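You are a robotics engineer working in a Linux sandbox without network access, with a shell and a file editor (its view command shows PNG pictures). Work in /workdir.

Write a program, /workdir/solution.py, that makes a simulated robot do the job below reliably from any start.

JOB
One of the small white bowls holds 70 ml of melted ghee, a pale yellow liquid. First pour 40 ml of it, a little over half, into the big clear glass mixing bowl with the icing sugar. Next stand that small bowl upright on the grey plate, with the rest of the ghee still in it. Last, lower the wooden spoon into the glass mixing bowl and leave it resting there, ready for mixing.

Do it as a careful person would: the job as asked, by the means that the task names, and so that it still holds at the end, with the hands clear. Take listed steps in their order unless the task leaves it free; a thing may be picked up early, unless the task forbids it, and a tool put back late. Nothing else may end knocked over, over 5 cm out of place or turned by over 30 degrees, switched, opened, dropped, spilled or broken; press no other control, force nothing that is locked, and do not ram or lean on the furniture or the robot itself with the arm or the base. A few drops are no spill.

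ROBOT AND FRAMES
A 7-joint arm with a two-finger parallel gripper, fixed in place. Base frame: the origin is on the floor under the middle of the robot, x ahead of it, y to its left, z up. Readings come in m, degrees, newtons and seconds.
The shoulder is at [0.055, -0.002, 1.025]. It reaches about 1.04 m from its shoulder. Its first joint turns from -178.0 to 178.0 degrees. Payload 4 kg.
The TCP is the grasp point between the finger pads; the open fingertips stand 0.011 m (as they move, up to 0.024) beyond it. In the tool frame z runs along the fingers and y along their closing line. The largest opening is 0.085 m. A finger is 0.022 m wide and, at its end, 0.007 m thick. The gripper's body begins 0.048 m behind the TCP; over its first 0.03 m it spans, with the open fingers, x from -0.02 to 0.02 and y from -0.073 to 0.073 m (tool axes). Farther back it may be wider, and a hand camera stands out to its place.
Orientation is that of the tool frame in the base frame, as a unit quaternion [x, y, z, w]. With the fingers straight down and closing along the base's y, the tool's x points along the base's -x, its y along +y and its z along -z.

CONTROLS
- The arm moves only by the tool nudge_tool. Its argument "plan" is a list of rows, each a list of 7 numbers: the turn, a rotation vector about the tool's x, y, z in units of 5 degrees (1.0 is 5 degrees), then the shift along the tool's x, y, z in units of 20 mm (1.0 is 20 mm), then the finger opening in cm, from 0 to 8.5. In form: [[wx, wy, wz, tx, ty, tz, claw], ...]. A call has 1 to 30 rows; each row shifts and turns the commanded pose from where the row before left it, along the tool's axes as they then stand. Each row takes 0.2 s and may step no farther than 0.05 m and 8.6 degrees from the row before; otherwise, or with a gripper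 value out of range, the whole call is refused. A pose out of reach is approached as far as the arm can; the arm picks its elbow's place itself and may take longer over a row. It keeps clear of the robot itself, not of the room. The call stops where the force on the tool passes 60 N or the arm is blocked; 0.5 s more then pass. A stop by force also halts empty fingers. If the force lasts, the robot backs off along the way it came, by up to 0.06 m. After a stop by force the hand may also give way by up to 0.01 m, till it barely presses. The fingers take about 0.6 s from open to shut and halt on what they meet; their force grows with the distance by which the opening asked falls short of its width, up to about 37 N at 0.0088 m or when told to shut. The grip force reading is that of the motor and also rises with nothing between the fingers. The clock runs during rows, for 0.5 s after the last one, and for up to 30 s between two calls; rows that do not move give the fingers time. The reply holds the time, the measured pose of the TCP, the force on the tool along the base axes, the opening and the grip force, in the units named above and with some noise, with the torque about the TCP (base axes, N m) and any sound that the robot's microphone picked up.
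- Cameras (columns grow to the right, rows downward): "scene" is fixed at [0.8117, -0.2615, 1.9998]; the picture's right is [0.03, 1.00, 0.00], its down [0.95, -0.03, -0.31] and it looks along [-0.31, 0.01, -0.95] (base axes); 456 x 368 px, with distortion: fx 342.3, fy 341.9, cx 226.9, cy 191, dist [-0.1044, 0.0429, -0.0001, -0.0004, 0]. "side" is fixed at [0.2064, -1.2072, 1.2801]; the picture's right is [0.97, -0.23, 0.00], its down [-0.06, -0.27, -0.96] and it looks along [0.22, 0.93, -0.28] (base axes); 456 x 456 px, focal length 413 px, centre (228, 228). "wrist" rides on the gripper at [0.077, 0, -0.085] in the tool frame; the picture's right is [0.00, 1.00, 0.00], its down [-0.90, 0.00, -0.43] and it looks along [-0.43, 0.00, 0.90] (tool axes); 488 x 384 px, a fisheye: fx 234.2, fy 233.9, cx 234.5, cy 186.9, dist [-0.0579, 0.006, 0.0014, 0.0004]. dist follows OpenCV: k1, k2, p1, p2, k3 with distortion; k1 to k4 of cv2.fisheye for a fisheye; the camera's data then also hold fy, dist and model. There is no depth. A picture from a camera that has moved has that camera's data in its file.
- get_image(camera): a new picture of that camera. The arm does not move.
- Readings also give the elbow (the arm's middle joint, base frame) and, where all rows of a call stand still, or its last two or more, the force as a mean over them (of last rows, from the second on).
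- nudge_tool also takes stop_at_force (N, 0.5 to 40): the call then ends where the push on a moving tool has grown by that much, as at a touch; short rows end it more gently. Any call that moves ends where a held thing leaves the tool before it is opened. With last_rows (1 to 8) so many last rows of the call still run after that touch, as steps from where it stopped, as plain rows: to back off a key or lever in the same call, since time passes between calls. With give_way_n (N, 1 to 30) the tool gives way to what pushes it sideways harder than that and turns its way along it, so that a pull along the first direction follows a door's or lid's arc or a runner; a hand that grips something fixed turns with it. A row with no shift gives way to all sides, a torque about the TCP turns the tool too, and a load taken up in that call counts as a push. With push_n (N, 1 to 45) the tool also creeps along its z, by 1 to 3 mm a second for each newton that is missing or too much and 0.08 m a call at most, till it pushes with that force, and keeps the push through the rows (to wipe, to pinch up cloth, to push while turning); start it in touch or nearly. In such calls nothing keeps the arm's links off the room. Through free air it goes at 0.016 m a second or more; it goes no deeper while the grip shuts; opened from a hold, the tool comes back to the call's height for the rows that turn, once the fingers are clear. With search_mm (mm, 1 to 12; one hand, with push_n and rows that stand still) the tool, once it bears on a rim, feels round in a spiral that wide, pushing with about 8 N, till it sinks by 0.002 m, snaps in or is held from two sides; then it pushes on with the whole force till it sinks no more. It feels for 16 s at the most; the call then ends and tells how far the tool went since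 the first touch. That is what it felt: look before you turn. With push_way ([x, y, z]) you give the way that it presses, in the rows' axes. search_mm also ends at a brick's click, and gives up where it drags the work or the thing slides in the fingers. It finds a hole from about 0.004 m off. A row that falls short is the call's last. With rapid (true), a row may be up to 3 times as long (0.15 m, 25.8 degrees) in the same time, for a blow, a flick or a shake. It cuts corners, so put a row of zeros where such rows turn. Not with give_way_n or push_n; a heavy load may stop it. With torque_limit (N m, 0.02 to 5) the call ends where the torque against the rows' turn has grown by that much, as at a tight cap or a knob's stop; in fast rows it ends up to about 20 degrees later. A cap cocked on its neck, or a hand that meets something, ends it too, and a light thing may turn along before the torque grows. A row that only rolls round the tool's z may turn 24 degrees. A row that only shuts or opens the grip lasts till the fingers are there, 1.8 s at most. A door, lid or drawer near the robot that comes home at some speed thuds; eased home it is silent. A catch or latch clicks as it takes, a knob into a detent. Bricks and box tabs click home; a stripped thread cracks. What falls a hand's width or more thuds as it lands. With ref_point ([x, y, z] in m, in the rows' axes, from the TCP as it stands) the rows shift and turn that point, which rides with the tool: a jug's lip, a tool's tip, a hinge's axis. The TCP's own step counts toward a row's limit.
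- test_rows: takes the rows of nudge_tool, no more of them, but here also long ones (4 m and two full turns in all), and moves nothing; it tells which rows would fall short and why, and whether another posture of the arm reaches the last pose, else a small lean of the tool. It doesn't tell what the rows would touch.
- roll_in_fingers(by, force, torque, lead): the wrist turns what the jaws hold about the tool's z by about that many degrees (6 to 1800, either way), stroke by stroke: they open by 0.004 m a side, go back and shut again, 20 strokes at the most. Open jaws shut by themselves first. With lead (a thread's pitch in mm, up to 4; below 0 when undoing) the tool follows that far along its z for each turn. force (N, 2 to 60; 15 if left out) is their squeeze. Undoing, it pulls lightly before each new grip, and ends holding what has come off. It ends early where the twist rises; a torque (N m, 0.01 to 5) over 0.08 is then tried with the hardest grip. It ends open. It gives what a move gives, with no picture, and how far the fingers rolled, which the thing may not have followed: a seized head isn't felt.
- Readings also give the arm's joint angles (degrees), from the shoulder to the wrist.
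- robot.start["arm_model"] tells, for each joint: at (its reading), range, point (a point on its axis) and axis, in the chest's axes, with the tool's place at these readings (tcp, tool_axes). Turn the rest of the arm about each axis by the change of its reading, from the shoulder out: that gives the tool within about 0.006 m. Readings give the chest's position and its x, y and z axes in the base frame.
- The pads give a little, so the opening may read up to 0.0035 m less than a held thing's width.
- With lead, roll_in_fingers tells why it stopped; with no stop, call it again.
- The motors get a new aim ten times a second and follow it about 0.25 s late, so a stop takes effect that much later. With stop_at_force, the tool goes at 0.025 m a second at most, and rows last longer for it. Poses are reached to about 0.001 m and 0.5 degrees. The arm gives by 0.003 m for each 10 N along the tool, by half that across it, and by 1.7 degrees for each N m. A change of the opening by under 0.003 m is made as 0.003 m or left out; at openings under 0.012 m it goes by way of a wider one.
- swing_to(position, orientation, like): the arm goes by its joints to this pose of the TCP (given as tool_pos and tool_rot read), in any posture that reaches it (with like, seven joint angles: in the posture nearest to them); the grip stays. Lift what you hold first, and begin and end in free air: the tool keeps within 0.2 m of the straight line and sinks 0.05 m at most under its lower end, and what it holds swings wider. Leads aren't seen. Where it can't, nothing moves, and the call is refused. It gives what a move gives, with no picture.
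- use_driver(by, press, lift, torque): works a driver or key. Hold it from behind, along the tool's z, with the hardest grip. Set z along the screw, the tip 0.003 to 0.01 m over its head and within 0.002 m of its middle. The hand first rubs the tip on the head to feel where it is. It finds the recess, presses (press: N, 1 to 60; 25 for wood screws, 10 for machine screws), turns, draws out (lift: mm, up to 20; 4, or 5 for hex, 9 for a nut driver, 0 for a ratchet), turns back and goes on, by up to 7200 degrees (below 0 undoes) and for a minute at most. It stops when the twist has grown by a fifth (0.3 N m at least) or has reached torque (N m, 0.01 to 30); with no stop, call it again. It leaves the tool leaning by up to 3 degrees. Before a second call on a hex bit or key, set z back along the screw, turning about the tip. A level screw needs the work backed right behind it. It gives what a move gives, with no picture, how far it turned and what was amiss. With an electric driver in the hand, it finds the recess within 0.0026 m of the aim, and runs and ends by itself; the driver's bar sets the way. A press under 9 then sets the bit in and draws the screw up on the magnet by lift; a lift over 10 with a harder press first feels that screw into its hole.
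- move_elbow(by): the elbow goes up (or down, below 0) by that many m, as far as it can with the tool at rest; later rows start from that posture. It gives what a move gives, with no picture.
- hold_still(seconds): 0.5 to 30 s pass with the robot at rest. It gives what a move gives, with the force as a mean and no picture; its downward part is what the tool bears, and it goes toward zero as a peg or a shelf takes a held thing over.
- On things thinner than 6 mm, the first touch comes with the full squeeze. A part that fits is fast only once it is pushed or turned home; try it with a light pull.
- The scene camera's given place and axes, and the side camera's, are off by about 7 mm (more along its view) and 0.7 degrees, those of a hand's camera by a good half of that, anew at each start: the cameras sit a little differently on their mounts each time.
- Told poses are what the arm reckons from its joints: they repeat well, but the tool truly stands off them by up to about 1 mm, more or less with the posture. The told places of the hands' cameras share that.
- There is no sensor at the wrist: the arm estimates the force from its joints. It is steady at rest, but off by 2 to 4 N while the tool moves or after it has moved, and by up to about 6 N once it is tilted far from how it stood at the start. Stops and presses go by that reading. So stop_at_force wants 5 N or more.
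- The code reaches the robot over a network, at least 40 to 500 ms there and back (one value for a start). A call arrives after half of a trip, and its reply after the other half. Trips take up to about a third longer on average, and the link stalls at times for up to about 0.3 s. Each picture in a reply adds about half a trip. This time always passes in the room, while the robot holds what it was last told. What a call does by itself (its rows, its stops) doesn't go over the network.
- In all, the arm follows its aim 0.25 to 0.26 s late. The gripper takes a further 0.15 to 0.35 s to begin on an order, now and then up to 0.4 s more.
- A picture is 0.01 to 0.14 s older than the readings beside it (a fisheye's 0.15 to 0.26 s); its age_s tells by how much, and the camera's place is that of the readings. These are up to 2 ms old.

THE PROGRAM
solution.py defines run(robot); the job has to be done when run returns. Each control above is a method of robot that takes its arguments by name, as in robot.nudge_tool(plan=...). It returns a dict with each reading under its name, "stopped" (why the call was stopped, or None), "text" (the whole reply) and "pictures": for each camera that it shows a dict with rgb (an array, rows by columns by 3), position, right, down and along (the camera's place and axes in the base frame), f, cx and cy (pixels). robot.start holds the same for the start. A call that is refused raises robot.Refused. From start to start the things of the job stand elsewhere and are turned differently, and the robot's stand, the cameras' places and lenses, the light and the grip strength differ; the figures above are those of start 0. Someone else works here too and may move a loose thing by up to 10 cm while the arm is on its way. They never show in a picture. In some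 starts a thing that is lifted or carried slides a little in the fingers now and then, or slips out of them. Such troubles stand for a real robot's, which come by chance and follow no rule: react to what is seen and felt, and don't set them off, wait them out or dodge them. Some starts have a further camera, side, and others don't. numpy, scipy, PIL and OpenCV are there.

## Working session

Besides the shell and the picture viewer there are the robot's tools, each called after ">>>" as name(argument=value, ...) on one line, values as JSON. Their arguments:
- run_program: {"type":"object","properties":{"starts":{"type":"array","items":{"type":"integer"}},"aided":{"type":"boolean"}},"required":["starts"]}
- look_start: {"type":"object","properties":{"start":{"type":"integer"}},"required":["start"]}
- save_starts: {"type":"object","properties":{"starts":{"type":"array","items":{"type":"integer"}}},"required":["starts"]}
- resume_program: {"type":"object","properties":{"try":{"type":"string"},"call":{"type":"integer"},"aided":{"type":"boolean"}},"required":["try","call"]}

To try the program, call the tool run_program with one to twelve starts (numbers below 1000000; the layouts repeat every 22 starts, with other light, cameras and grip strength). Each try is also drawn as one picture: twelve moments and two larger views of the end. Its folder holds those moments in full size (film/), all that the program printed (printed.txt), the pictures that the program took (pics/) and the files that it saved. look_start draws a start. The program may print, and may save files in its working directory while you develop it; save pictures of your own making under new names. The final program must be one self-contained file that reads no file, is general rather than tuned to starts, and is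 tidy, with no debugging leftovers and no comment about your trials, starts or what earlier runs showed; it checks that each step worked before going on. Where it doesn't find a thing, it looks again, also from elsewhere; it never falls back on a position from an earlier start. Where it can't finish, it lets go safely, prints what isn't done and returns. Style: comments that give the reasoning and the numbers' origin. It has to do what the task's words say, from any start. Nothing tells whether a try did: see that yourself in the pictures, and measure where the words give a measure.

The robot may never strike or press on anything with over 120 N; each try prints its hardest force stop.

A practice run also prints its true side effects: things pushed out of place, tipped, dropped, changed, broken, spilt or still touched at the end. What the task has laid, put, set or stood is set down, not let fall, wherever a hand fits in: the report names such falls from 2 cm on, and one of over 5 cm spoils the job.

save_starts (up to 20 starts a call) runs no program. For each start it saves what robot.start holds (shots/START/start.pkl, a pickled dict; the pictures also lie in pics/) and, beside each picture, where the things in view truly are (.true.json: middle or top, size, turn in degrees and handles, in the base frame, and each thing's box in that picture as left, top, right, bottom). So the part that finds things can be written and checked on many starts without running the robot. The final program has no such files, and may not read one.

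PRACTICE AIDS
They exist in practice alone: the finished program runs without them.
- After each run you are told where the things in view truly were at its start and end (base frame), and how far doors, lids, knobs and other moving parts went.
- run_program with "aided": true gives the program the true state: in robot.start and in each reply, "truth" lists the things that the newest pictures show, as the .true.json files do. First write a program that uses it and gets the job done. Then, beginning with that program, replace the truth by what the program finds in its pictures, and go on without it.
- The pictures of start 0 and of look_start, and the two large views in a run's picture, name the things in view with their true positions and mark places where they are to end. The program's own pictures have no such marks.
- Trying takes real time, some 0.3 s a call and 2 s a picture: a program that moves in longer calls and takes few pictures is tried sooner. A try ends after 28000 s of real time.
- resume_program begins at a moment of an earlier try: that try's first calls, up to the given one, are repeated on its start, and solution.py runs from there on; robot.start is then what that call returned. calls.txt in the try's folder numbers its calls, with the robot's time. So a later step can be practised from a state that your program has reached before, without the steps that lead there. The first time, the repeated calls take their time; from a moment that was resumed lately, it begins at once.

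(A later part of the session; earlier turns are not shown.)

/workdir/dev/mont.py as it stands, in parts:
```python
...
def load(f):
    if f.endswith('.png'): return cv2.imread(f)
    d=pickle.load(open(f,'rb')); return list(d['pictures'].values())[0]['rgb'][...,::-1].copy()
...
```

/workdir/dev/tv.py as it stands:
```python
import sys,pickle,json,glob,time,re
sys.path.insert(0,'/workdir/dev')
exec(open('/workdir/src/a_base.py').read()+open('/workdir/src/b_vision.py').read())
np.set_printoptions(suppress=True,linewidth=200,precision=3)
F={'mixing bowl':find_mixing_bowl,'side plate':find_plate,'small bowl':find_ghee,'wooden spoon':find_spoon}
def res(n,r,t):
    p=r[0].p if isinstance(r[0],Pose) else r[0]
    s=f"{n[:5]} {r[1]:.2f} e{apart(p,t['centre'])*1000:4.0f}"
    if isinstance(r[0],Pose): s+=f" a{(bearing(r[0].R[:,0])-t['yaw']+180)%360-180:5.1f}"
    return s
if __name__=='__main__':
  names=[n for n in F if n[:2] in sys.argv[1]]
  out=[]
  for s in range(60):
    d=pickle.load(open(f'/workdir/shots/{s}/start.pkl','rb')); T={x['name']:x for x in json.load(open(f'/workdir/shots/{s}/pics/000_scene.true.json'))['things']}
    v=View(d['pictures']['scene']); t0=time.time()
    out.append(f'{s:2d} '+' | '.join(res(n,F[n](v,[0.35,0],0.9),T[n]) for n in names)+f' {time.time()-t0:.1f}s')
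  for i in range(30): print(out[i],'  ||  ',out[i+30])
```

```bash
cd /workdir; cat dev/lib0.py; cat dev/e5.py; cat dev/e4.py; ls dev runs
```

```text
import numpy as np, cv2, pickle, time
from scipy.spatial.transform import Rotation as Rot

def unit(v):
    v=np.asarray(v,float); return v/np.linalg.norm(v)
def rot(axis,deg):
    return Rot.from_rotvec(unit(axis)*np.radians(deg)).as_matrix()
def frame(z,xhint):
    z=unit(z); x=unit(np.asarray(xhint,float)-z*np.dot(z,xhint)); return np.column_stack([x,np.cross(z,x),z])

class Arm:
    def __init__(s,robot):
        s.r=robot; s.take(robot.start); s.claw=8.5; s.n=0
    def take(s,rep):
        s.rep=rep; s.p=np.array(rep['tool_pos'],float); s.R=Rot.from_quat(rep['tool_rot']).as_matrix(); s.q=np.array(rep['joint angles']); return rep
    def rows(s,poses,step=0.04,turn=7.0):
        p,R=s.p,s.R; out=[]
        for p1,R1 in poses:
            rv=Rot.from_matrix(R.T@R1).as_rotvec()
            n=max(1,int(np.ceil(max(np.linalg.norm(p1-p)/step,np.degrees(np.linalg.norm(rv))/turn))))
            d=(p1-p)/n
            for i in range(n):
                out.append([*(np.degrees(rv/n)/5),*(R.T@d/0.02),s.claw])
                R=R@Rot.from_rotvec(rv/n).as_matrix()
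            p=p1
        return [[float(v) for v in r] for r in out]
    def go(s,p,R=None,step=0.04,turn=7.0,**kw):
        R=s.R if R is None else R
        rows=s.rows([(np.array(p,float),R)],step,turn)
        for i in range(0,len(rows),30):
            rep=s.take(s.r.nudge_tool(plan=rows[i:i+30],**kw))
            if rep['stopped']: print('STOP',rep['stopped']); break
        print('go',np.round(p,3),'err mm',np.round((s.p-p)*1000,1),'deg',round(np.degrees(Rot.from_matrix(s.R.T@R).magnitude()),2),'q',s.q,'F',rep['ft_force'],'t',rep['time_s'],list(rep.get('pictures',{})))
        return rep
    def grip(s,w,n=5):
        s.claw=w
        rep=s.take(s.r.nudge_tool(plan=[[0,0,0,0,0,0,w]]*n)); print('grip',rep['width'],rep['grasp_force']); return rep
    def snap(s,name,cam='wrist'):
        rep=s.r.get_image(camera=cam)
        d={k:v for k,v in rep.items()}
        d['p']=s.p; d['R']=s.R
        pickle.dump(d,open(f'{name}.pkl','wb'))
        return rep
def truth(rep):
    t=rep['truth']
    if isinstance(t,dict):
        t=t.get('things',t)
    return {x['name']:x for x in t}
CAM_P=np.array([0.077,0,-0.085]); CAM_Z=unit([-0.43,0,0.903])
def look_pose(target,direction,dist,xhint):
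    Rc=frame(direction,xhint)
    R=Rc@frame(CAM_Z,[1,0,0]).T
    return np.array(target)-unit(direction)*dist-R@CAM_P,R

class Kin:
    def __init__(s,start):
        m=start['arm_model']; s.at=np.array(m['at']); s.lim=np.array(m['range'])
        C=np.array(start['chest axes']).T; o=np.array(start['chest position'])
        s.pts=np.array(m['point'])@C.T+o; s.ax=np.array([unit(C@a) for a in m['axis']])
        s.tcp=C@m['tcp']+o; s.R0=Rot.from_matrix(C@np.array(m['tool_axes']).T).as_matrix()
    def fk(s,q):
        R=np.eye(3); t=np.zeros(3); P=[];A=[]
        for i in range(7):
            P.append(R@s.pts[i]+t); A.append(R@s.ax[i])
            Ri=cv2.Rodrigues(s.ax[i]*np.radians(q[i]-s.at[i]))[0]
            t=t+R@(s.pts[i]-Ri@s.pts[i]); R=R@Ri
        return R@s.tcp+t,R@s.R0,np.array(P),np.array(A)
    def ik(s,p,R,q0=None):
        if q0 is None:
            q0=np.array([np.degrees(np.arctan2(p[1],p[0]-0.06)),30,0,70,0,60,0.])
        q=np.array(q0,float)
        for it in range(80):
            pp,RR,P,A=s.fk(q)
            e=np.r_[p-pp,0.3*Rot.from_matrix(R@RR.T).as_rotvec()]
            J=np.vstack([np.cross(A,pp-P).T,0.3*A.T])
            Ji=J.T@np.linalg.inv(J@J.T+1e-4*np.eye(6))
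            n=np.zeros(7); n[2]=-np.radians(q[2])*0.3
            dq=np.degrees(Ji@e+(np.eye(7)-Ji@J)@n*(it<60))
            dq*=min(1,15/max(np.abs(dq).max(),1e-9))
            q=np.clip(q+dq,s.lim[:,0]+3,s.lim[:,1]-3)
        return q,np.linalg.norm(e)
def swing(a,k,p,R):
    q,e=k.ik(np.array(p),R)
    rep=a.take(a.r.swing_to(position=[float(v) for v in p],orientation=[float(v) for v in Rot.from_matrix(R).as_quat()],like=[float(v) for v in q]))
    print('swing',np.round(q),round(e,4),a.q,np.round((a.p-p)*1000,1),rep['time_s'],rep['stopped'])

class Cam:
    def __init__(s,pic):
        s.rgb=pic['rgb']; s.o=np.array(pic['position'],float)
        s.R=Rot.from_matrix(np.column_stack([pic['right'],pic['down'],pic['along']])).as_matrix()
        s.f=np.array([pic['f'],pic.get('fy',pic['f'])]); s.c=np.array([pic['cx'],pic['cy']])
        s.d=np.array(pic.get('dist',np.zeros(5)),float); s.fish=pic.get('model')=='fisheye'
    def proj(s,P):
        X=(np.asarray(P,float)-s.o)@s.R
        if s.fish:
            r=np.hypot(X[...,0],X[...,1])+1e-12; t=np.arctan2(r,X[...,2]); t2=t*t
            td=t*(1+t2*(s.d[0]+t2*(s.d[1]+t2*(s.d[2]+t2*s.d[3]))))
            u=X[...,:2]*(td/r)[...,None]
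        else:
            x,y=X[...,0]/X[...,2],X[...,1]/X[...,2]; r2=x*x+y*y; k1,k2,p1,p2,k3=s.d
            g=1+r2*(k1+r2*(k2+r2*k3))
            u=np.stack([x*g+2*p1*x*y+p2*(r2+2*x*x),y*g+p1*(r2+2*y*y)+2*p2*x*y],-1)
        return u*s.f+s.c
    def ray(s,uv):
        uv=np.asarray(uv,float).reshape(-1,1,2); K=np.array([[s.f[0],0,s.c[0]],[0,s.f[1],s.c[1]],[0,0,1]])
        n=(cv2.fisheye.undistortPoints(uv,K,s.d) if s.fish else cv2.undistortPoints(uv,K,s.d)).reshape(-1,2)
        v=np.c_[n,np.ones(len(n))]@s.R.T
        return v/np.linalg.norm(v,axis=1,keepdims=True)
def loadcam(f):
    d=pickle.load(open(f,'rb')); return Cam(list(d['pictures'].values())[0])
def circle(c,r,n=90,R=np.eye(3)):
    t=np.linspace(0,2*np.pi,n,endpoint=False); return np.array(c)+r*np.c_[np.cos(t),np.sin(t),0*t]@R.T

Z=np.array([0,0,1.])
def radial(p): return unit([p[0]-0.06,p[1],0])
def pinch(rim,beta=35,alpha=13,side=1,depth=0.021):
    u=radial(rim); l=side*np.cross(Z,u); al,be=np.radians(alpha),np.radians(beta)
    phi=np.arctan2(np.tan(be),np.sin(al))
    er=-u*np.cos(phi)+l*np.sin(phi); t=u*np.sin(phi)+l*np.cos(phi)
    d=-np.sin(al)*er-np.cos(al)*Z
    z=np.cos(be)*d+np.sin(be)*t; x=np.cos(be)*t-np.sin(be)*d
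    d0=depth-0.024*np.cos(be)-0.011*np.sin(be)
    p=rim+er*0.0460+d*d0-0.0065*t
    return p,frame(z,x),er
def run(robot):
    import io,contextlib
    a=Arm(robot); k=Kin(robot.start); log=[]
    T=truth(robot.start)
    def rimof(T):
        t=T['small bowl']; return np.array([*t['centre'][:2],t['foot_top_z'][1]])
    b=rimof(T); m=np.array(T['mixing bowl']['centre'])
    def note(tag):
        t=truth(a.rep)['small bowl']; log.append(f"{tag} t={a.rep['time_s']} {(a.R.T@(t['centre']-a.p)*1000).round(0)} tilt {t['tilt']} w {a.rep['width']} {a.rep['grasp_force']} {a.rep['stopped'] or ''}"[:110])
    with contextlib.redirect_stdout(io.StringIO()):
      try:
        u=radial(b)
        p,R=look_pose(b,u*0.5-Z*0.866,0.40,u)
        swing(a,k,p,R); b=rimof(truth(a.snap('v0')))
        p,R=look_pose(b,u*0.42-Z*0.906,0.17,u); a.go(p,R); b=rimof(truth(a.snap('v1')))
        for j,(beta,alpha,depth) in enumerate([(33,13,0.0235),(22,13,0.0235),(33,17,0.0235)]):
            p,R,er=pinch(b,beta,alpha,1,depth); a.claw=3.2
            a.go(p+Z*0.035,R); b=rimof(truth(a.rep)); p,R,er=pinch(b,beta,alpha,1,depth); a.go(p+Z*0.03,R); a.go(p,R,step=0.01); note(f'open {beta} {alpha}')
            if j==0: a.snap('open')
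            a.grip(0,1); note('shut')
            a.go(p+Z*0.03,R,step=0.01); note('up')
            top=p+Z*0.14-u*0.06; a.go(top,R,step=0.015); note('top')
            if j==0: a.snap('held')
            for i in range(3):
                a.go(top-u*0.2+np.cross(Z,u)*(-0.1),R,step=0.02); note('out'); a.go(top,R,step=0.02); note('in')
            a.go(p+Z*0.04,R,step=0.02); note('low'); a.snap(f'low{j}'); a.go(p-Z*0.002,R,step=0.005,stop_at_force=5); note('down'); a.grip(3.2,1); a.go(a.p+Z*0.04); b=rimof(truth(a.rep))
      except Exception as e: log.append(repr(e))
    open('log.txt','w').write('\n'.join(log)+'\n')
def run(robot):
    a=Arm(robot); k=Kin(robot.start)
    T=truth(robot.start)
    def rimof(T):
        t=T['small bowl']; return np.array([*t['centre'][:2],t['foot_top_z'][1]])
    b=rimof(T); m=np.array(T['mixing bowl']['centre'])
    u=radial(b)
    p,R=look_pose(b,u*0.34-Z*0.94,0.3,u)
    swing(a,k,p,R); T=truth(a.snap('v0')); b=rimof(T)
    sc=np.array(T['kitchen scale']['centre']); print(T['kitchen scale'])
    spot=np.array([sc[0]-0.012,sc[1]-0.01,0.878+0.056])
    def views(b,tag):
        u=radial(b)
        for i,(tilt,dist) in enumerate([(28,0.22),(20,0.16)]):
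            p,R=look_pose(b,u*np.sin(np.radians(tilt))-Z*np.cos(np.radians(tilt)),dist,u); a.go(p,R); T=truth(a.snap(f'{tag}_{i}'))
        print(tag,T['small bowl']); return rimof(T)
    def pick(b,tag):
        p,R,er=pinch(b); a.claw=3.2
        a.go(p+Z*0.035,R); a.go(p,R,step=0.01); a.snap(tag+'_open'); a.grip(0,1)
        B=frame(Z,-er); H=(a.R.T@B,a.R.T@(b-a.p),er)
        a.go(a.p+Z*(1.055-b[2]),step=0.012); return H
    def put(H):
        p,R,er=pinch(spot); B=frame(Z,-er); R=B@H[0].T; p=spot-R@H[1]
        a.go(p+Z*0.11,R,step=0.025,turn=4); a.go(p+Z*0.015,R,step=0.015); a.go(p-Z*0.002,R,step=0.005,stop_at_force=5)
        a.grip(3.2,1); a.go(a.p+Z*0.045); a.claw=8.5
    def pose(H,th,h):
        u=radial(m); lipdir=rot(Z,-75-th*0.3)@u
        B=frame(Z,lipdir)@rot([0,1,0],th)
        c=np.array([m[0],m[1],h])-B[:,0]*0.046
        R=B@H[0].T
        return c-R@H[1],R
    b=views(b,'c0'); H=pick(b,'g0'); a.snap('h0'); put(H); b=views(spot,'w0')
    for i,th in enumerate((42,48,54,95),1):
        H=pick(b,f'g{i}')
        a.go(*pose(H,0,1.05),step=0.025,turn=4); m=np.array(truth(a.snap(f'pre{i}'))['mixing bowl']['centre'])
        a.go(*pose(H,th-10,1.01),step=0.015,turn=4); a.go(*pose(H,th,1.01),turn=1.5); robot.hold_still(seconds=2); print(th,truth(a.snap(f't{i}'))['small bowl'])
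        a.go(*pose(H,0,1.05),step=0.015,turn=4); robot.hold_still(seconds=1); a.snap(f'post{i}')
        put(H); b=views(spot,f'w{i}')
dev:
crop.py
e1.py
e2.py
e3.py
e4.py
e5.py
lib0.py
mont.py
prof.npy
t1.py
t2.py
t3.py
tv.py

runs:
003_start0
004_start0
005_start0
006_start0
006_start2
006_start6
006_start9
007_start0
007_start11
007_start22
008_start1
008_start11
008_start16
008_start2
008_start21
008_start9
```

```bash
cd /workdir; kill -- -$(cat /tmp/bash_jobs.1000/a72e9ecc23b5/pid); sleep 1; time python3 dev/tv.py mi,si,sm
```

```text
 0 mixin 0.89 e  24 | side  0.83 e  38 | small 0.36 e 215 1.9s   ||   30 mixin 0.98 e  23 | side  0.74 e  21 | small 0.99 e  23 1.8s
 1 mixin 0.96 e  21 | side  0.99 e  21 | small 0.97 e  22 1.9s   ||   31 mixin 0.96 e   8 | side  0.90 e   8 | small 0.94 e   9 1.8s
 2 mixin 0.96 e  13 | side  0.86 e  17 | small 0.96 e  14 1.5s   ||   32 mixin 0.95 e   6 | side  0.79 e   7 | small 0.91 e   9 1.9s
 3 mixin 0.98 e   8 | side  0.94 e  16 | small 0.56 e  25 1.5s   ||   33 mixin 0.95 e   5 | side  1.00 e  10 | small 0.90 e   3 1.9s
 4 mixin 0.75 e   7 | side  0.94 e   2 | small 0.93 e   3 1.4s   ||   34 mixin 1.00 e   7 | side  0.82 e   3 | small 1.00 e   4 2.0s
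 5 mixin 0.75 e   4 | side  0.98 e   5 | small 0.97 e   4 1.7s   ||   35 mixin 1.00 e  17 | side  0.99 e  15 | small 0.87 e   8 1.9s
 6 mixin 1.00 e  10 | side  0.99 e  12 | small 0.92 e   5 1.9s   ||   36 mixin 0.97 e  27 | side  0.98 e  20 | small 0.99 e  22 1.9s
 7 mixin 0.77 e  18 | side  0.89 e  12 | small 0.97 e   6 1.9s   ||   37 mixin 0.96 e  21 | side  0.73 e  21 | small 0.55 e  39 1.9s
 8 mixin 1.00 e  22 | side  0.82 e   9 | small 0.95 e  18 2.0s   ||   38 mixin 1.00 e  30 | side  0.95 e  12 | small 0.84 e  24 1.9s
 9 mixin 0.99 e  24 | side  0.87 e  27 | small 0.95 e  26 2.0s   ||   39 mixin 0.98 e  18 | side  0.88 e  13 | small 1.00 e  12 1.9s
10 mixin 0.93 e  21 | side  0.78 e  34 | small 0.83 e  19 2.0s   ||   40 mixin 0.99 e  24 | side  0.99 e  22 | small 0.95 e  23 1.9s
11 mixin 0.96 e  24 | side  0.99 e   8 | small 0.91 e  11 2.0s   ||   41 mixin 0.97 e  19 | side  0.85 e  15 | small 0.99 e  26 1.9s
12 mixin 0.97 e  11 | side  0.67 e   6 | small 0.99 e  10 2.0s   ||   42 mixin 0.76 e  24 | side  0.98 e  22 | small 0.99 e  20 2.0s
13 mixin 1.00 e  12 | side  0.91 e   5 | small 0.86 e   7 2.0s   ||   43 mixin 0.95 e  26 | side  0.43 e 474 | small 0.93 e  31 2.0s
14 mixin 0.99 e   5 | side  0.98 e   6 | small 0.59 e   6 2.0s   ||   44 mixin 0.92 e  17 | side  0.74 e  12 | small 0.98 e  12 1.8s
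15 mixin 0.98 e  19 | side  0.76 e  15 | small 0.30 e 228 2.0s   ||   45 mixin 0.99 e  13 | side  0.98 e  16 | small 0.29 e 222 1.9s
16 mixin 0.97 e  10 | side  0.89 e   9 | small 0.32 e 238 2.0s   ||   46 mixin 0.99 e   5 | side  0.99 e  11 | small 0.33 e 135 1.9s
17 mixin 0.98 e  17 | side  0.80 e  20 | small 0.85 e  22 2.0s   ||   47 mixin 0.98 e  20 | side  0.50 e   7 | small 0.95 e   7 1.9s
18 mixin 0.99 e   6 | side  0.97 e  12 | small 0.95 e   8 2.0s   ||   48 mixin 0.81 e   4 | side  0.95 e   8 | small 0.96 e   5 1.8s
19 mixin 0.98 e  17 | side  0.88 e  11 | small 0.96 e   9 1.9s   ||   49 mixin 0.77 e   4 | side  0.98 e   5 | small 0.90 e   6 1.8s
20 mixin 0.79 e   8 | side  0.99 e   2 | small 0.99 e   1 1.9s   ||   50 mixin 0.99 e  11 | side  0.88 e   8 | small 0.33 e 191 1.8s
21 mixin 0.96 e   5 | side  0.73 e   4 | small 0.22 e 198 2.0s   ||   51 mixin 0.86 e   9 | side  0.89 e   1 | small 0.96 e   3 1.8s
22 mixin 0.92 e  12 | side  0.87 e  13 | small 0.94 e  16 2.0s   ||   52 mixin 0.99 e   8 | side  0.78 e   4 | small 0.99 e   7 1.8s
23 mixin 1.00 e   8 | side  0.92 e  16 | small 0.92 e  13 2.0s   ||   53 mixin 0.96 e  21 | side  0.77 e  23 | small 0.91 e  24 1.8s
24 mixin 0.96 e   7 | side  0.95 e   9 | small 0.97 e   8 2.0s   ||   54 mixin 0.96 e  24 | side  0.41 e 604 | small 0.94 e  16 1.9s
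25 mixin 0.98 e  13 | side  0.91 e  11 | small 0.99 e  14 2.0s   ||   55 mixin 0.99 e   4 | side  0.73 e  13 | small 0.90 e  13 1.8s
26 mixin 0.83 e  22 | side  0.75 e  19 | small 0.99 e  16 2.0s   ||   56 mixin 0.98 e  22 | side  0.72 e  10 | small 0.98 e  11 1.8s
27 mixin 0.73 e 873 | side  1.00 e  13 | small 0.89 e  12 1.9s   ||   57 mixin 1.00 e  10 | side  0.97 e  17 | small 0.95 e   8 1.8s
28 mixin 0.95 e   7 | side  0.98 e   7 | small 0.88 e  15 1.9s   ||   58 mixin 0.99 e   9 | side  0.97 e  13 | small 0.90 e  11 1.6s
29 mixin 0.97 e   9 | side  0.77 e   9 | small 0.35 e 209 2.0s   ||   59 mixin 0.96 e   9 | side  0.83 e  21 | small 0.97 e  17 1.6s
real	1m53.247s
user	1m55.663s
sys	0m4.681s
```

```bash
cd /workdir; cat dev/mont.py; python3 dev/mont.py 3 1.4 shots/27/pics/000_scene.png shots/43/pics/000_scene.png shots/54/pics/000_scene.png shots/47/pics/000_scene.png shots/45/pics/000_scene.png shots/46/pics/000_scene.png
```

```text
import sys,pickle,cv2,numpy as np
def load(f):
    if f.endswith('.png'): return cv2.imread(f)
    d=pickle.load(open(f,'rb')); return list(d['pictures'].values())[0]['rgb'][...,::-1].copy()
if __name__=='__main__':
    cols=int(sys.argv[1]); sc=float(sys.argv[2]); ims=[]
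    for f in sys.argv[3:]:
        im=load(f); im=cv2.resize(im,None,fx=sc,fy=sc,interpolation=cv2.INTER_CUBIC); cv2.putText(im,f[-22:],(3,14),0,0.45,(0,255,0),1); ims.append(im)
    H=max(i.shape[0] for i in ims);W=max(i.shape[1] for i in ims)
    ims=[cv2.copyMakeBorder(i,0,H-i.shape[0],0,W-i.shape[1],0) for i in ims]
    while len(ims)%cols: ims.append(np.zeros_like(ims[0]))
    cv2.imwrite('/workdir/view/a.png',np.vstack([np.hstack(ims[i:i+cols]) for i in range(0,len(ims),cols)]))
```

View /workdir/view/a.png

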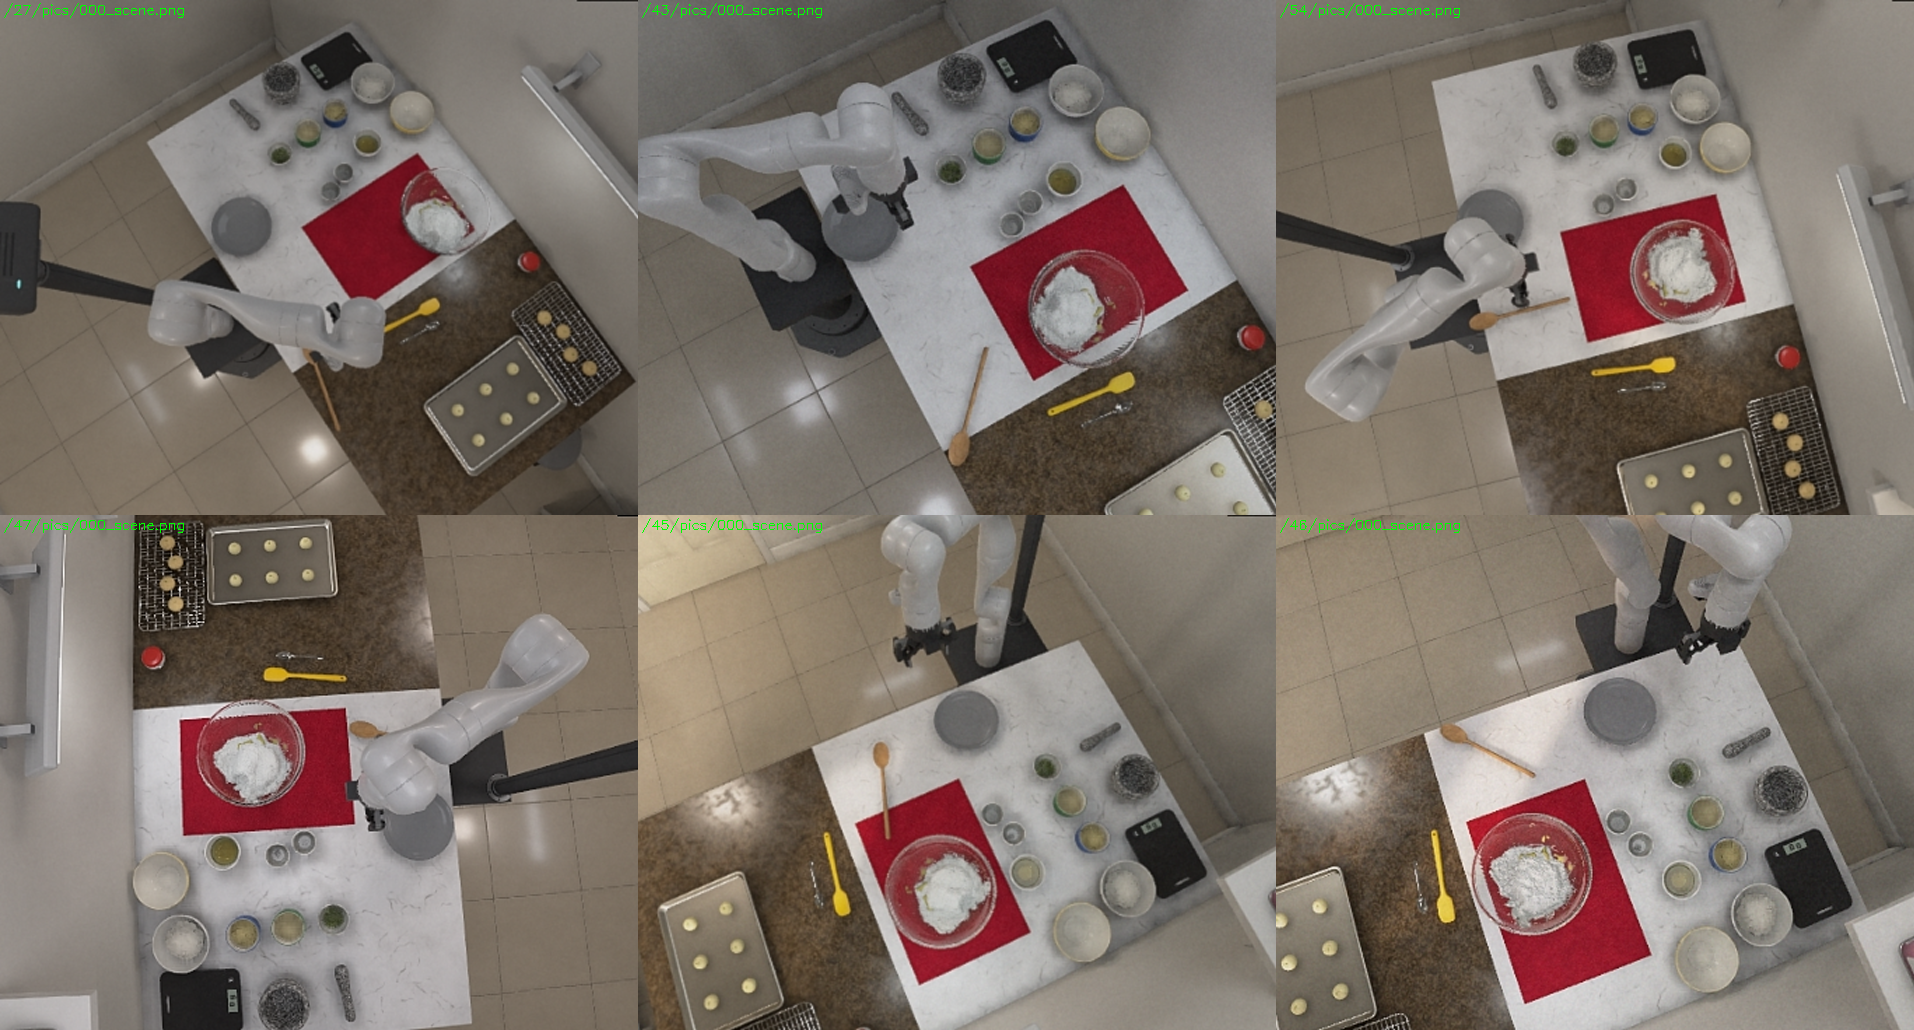

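```bash
cd /workdir; cat dev/t3.py; ls runs/007_start11 runs/005_start0 runs/008_start1 runs/004_start0 runs/006_start0; python3 - <<'EOF'
import json
d=json.load(open('/workdir/shots/0/pics/000_scene.true.json'))
for t in d['things']: print(t)
EOF
```

```text
import sys,glob; sys.path.insert(0,'/workdir/dev')
from t2 import *
RI=0.0447
def fit(f):
    d=pickle.load(open(f,'rb')); cam=Cam(d['pictures']['wrist']); t=truth(d)['small bowl']; b=np.array([*t['centre'][:2],t['foot_top_z'][1]-0.0007]); b0=b.copy()
    I=cam.rgb.astype(float)
    for w in (7,3,2):
        u=cam.proj(circle(b,RI,120)); e,nn,g=edge(I[...,0],u,w,1); dd=cam.ray(e)
        far=np.sum((circle(b,RI,120)-b)*unit(b-cam.o),1)>-RI*0.2
        ok=(g>6)&far
        r=least_squares(lambda x:np.sum((cam.proj(circle(x,RI,120))-e)*nn,1)[ok],b,loss='cauchy',f_scale=0.15*w,x_scale=0.001); b=r.x
    m1=np.median(np.abs(r.fun))
    def vis(P):
        Q=cam.o+(P-cam.o)*((b[2]-cam.o[2])/(P[:,2]-cam.o[2]))[:,None]; return np.linalg.norm(Q-b,axis=1)<RI-0.0025
    best=-1
    for dd in np.arange(0.018,0.044,0.001):
        P=circle(b-Z*dd,np.interp(dd,[0.013,0.026,0.034,0.04,0.045],[0.0418,0.0375,0.034,0.03,0.025]),120); e,nn,g=edge(I[...,2],cam.proj(P),0.5,1); s=g[vis(P)].mean()
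        if s>best: best=s; x=np.array([dd,np.linalg.norm(P[0,:2]-b[:2])])
    for w in (3,2):
        P=circle(b-Z*x[0],x[1],120); e,nn,g=edge(I[...,2],cam.proj(P),w,1); ok=vis(P)&(g>8)
        r=least_squares(lambda x:np.sum((cam.proj(circle(b-Z*x[0],x[1],120))-e)*nn,1)[ok],x,loss='cauchy',f_scale=0.15*w,x_scale=0.001); x=r.x
    print(f[-26:],'camoff',(cam.R.T@(b0-b)*1000).round(1),'d,r',(x*1000).round(2),round(m1,2),np.median(np.abs(r.fun)).round(2),'dist',np.linalg.norm(b-cam.o).round(3))
for f in sorted(glob.glob('/workdir/runs/007_start11/[cw][0-3]_?.pkl'))+sorted(glob.glob('/workdir/runs/004_start0/b[1-3].pkl'))+sorted(glob.glob('/workdir/runs/008_*/v1.pkl'))+glob.glob('/workdir/runs/007_start22/v0.pkl'): fit(f)
runs/004_start0:
b0.pkl
b1.pkl
b2.pkl
b3.pkl
b4.pkl
calls.txt
film
film.png
m0.pkl
m1.pkl
pics
printed.txt
scene.pkl
side.pkl
solution.py
w0.pkl

runs/005_start0:
calls.txt
film
film.png
l00.pkl
l35.pkl
l40.pkl
l45.pkl
l50.pkl
l55.pkl
l60.pkl
l65.pkl
l70.pkl
l75.pkl
pics
printed.txt
side.pkl
solution.py
t35.pkl
t40.pkl
t45.pkl
t50.pkl
t55.pkl
t60.pkl
t65.pkl
t70.pkl
t75.pkl
u35.pkl
u40.pkl
u45.pkl
u50.pkl
u55.pkl
u60.pkl
u65.pkl
u70.pkl
u75.pkl
v0.pkl
v1.pkl
v2.pkl
v3.pkl
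v4.pkl

runs/006_start0:
calls.txt
d-0.01.pkl
d0.0.pkl
d0.015.pkl
d0.03.pkl
d0.045.pkl
film
film.png
pics
printed.txt
s0.pkl
s1.pkl
s2.pkl
s3.pkl
s4.pkl
s5.pkl
s6.pkl
side.pkl
side2.pkl
solution.py

runs/007_start11:
c0_0.pkl
c0_1.pkl
calls.txt
film
film.png
g0_open.pkl
g1_open.pkl
g2_open.pkl
g3_open.pkl
g4_open.pkl
h0.pkl
pics
post1.pkl
post2.pkl
post3.pkl
post4.pkl
pre1.pkl
pre2.pkl
pre3.pkl
pre4.pkl
printed.txt
solution.py
t1.pkl
t2.pkl
t3.pkl
t4.pkl
v0.pkl
w0_0.pkl
w0_1.pkl
w1_0.pkl
w1_1.pkl
w2_0.pkl
w2_1.pkl
w3_0.pkl
w3_1.pkl
w4_0.pkl
w4_1.pkl

runs/008_start1:
calls.txt
film
film.png
held.pkl
log.txt
low0.pkl
low1.pkl
low2.pkl
open.pkl
pics
printed.txt
solution.py
v0.pkl
v1.pkl
{'name': 'small bowl', 'centre': [0.826, -0.154, 0.888], 'size': [0.095, 0.093, 0.056], 'yaw': 180.0, 'tilt': 0, 'foot_top_z': [0.86, 0.916], 'box': [242, 299, 275, 333]}
{'name': 'mixing bowl', 'centre': [0.587, -0.394, 0.919], 'size': [0.28, 0.28, 0.115], 'yaw': -175.0, 'tilt': 0, 'foot_top_z': [0.862, 0.977], 'box': [132, 192, 224, 283]}
{'name': 'side plate', 'centre': [0.295, -0.051, 0.87], 'size': [0.2, 0.197, 0.02], 'yaw': -19.0, 'tilt': 0, 'foot_top_z': [0.86, 0.88], 'box': [251, 134, 306, 185]}
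{'name': 'wooden spoon', 'centre': [0.257, -0.504, 0.868], 'size': [0.299, 0.048, 0.016], 'yaw': -76.0, 'tilt': 0, 'foot_top_z': [0.86, 0.876], 'handles': [[0.243, -0.446, 0.866]], 'box': [112, 142, 193, 166]}
```

```bash
cd /workdir; R=runs/007_start11; python3 dev/mont.py 4 1.0 $R/c0_0.pkl $R/c0_1.pkl $R/g0_open.pkl $R/h0.pkl $R/pre1.pkl $R/t1.pkl $R/post1.pkl $R/post2.pkl runs/008_start1/v0.pkl runs/008_start1/v1.pkl runs/008_start1/open.pkl runs/008_start1/held.pkl
```

```text
(no output)
```

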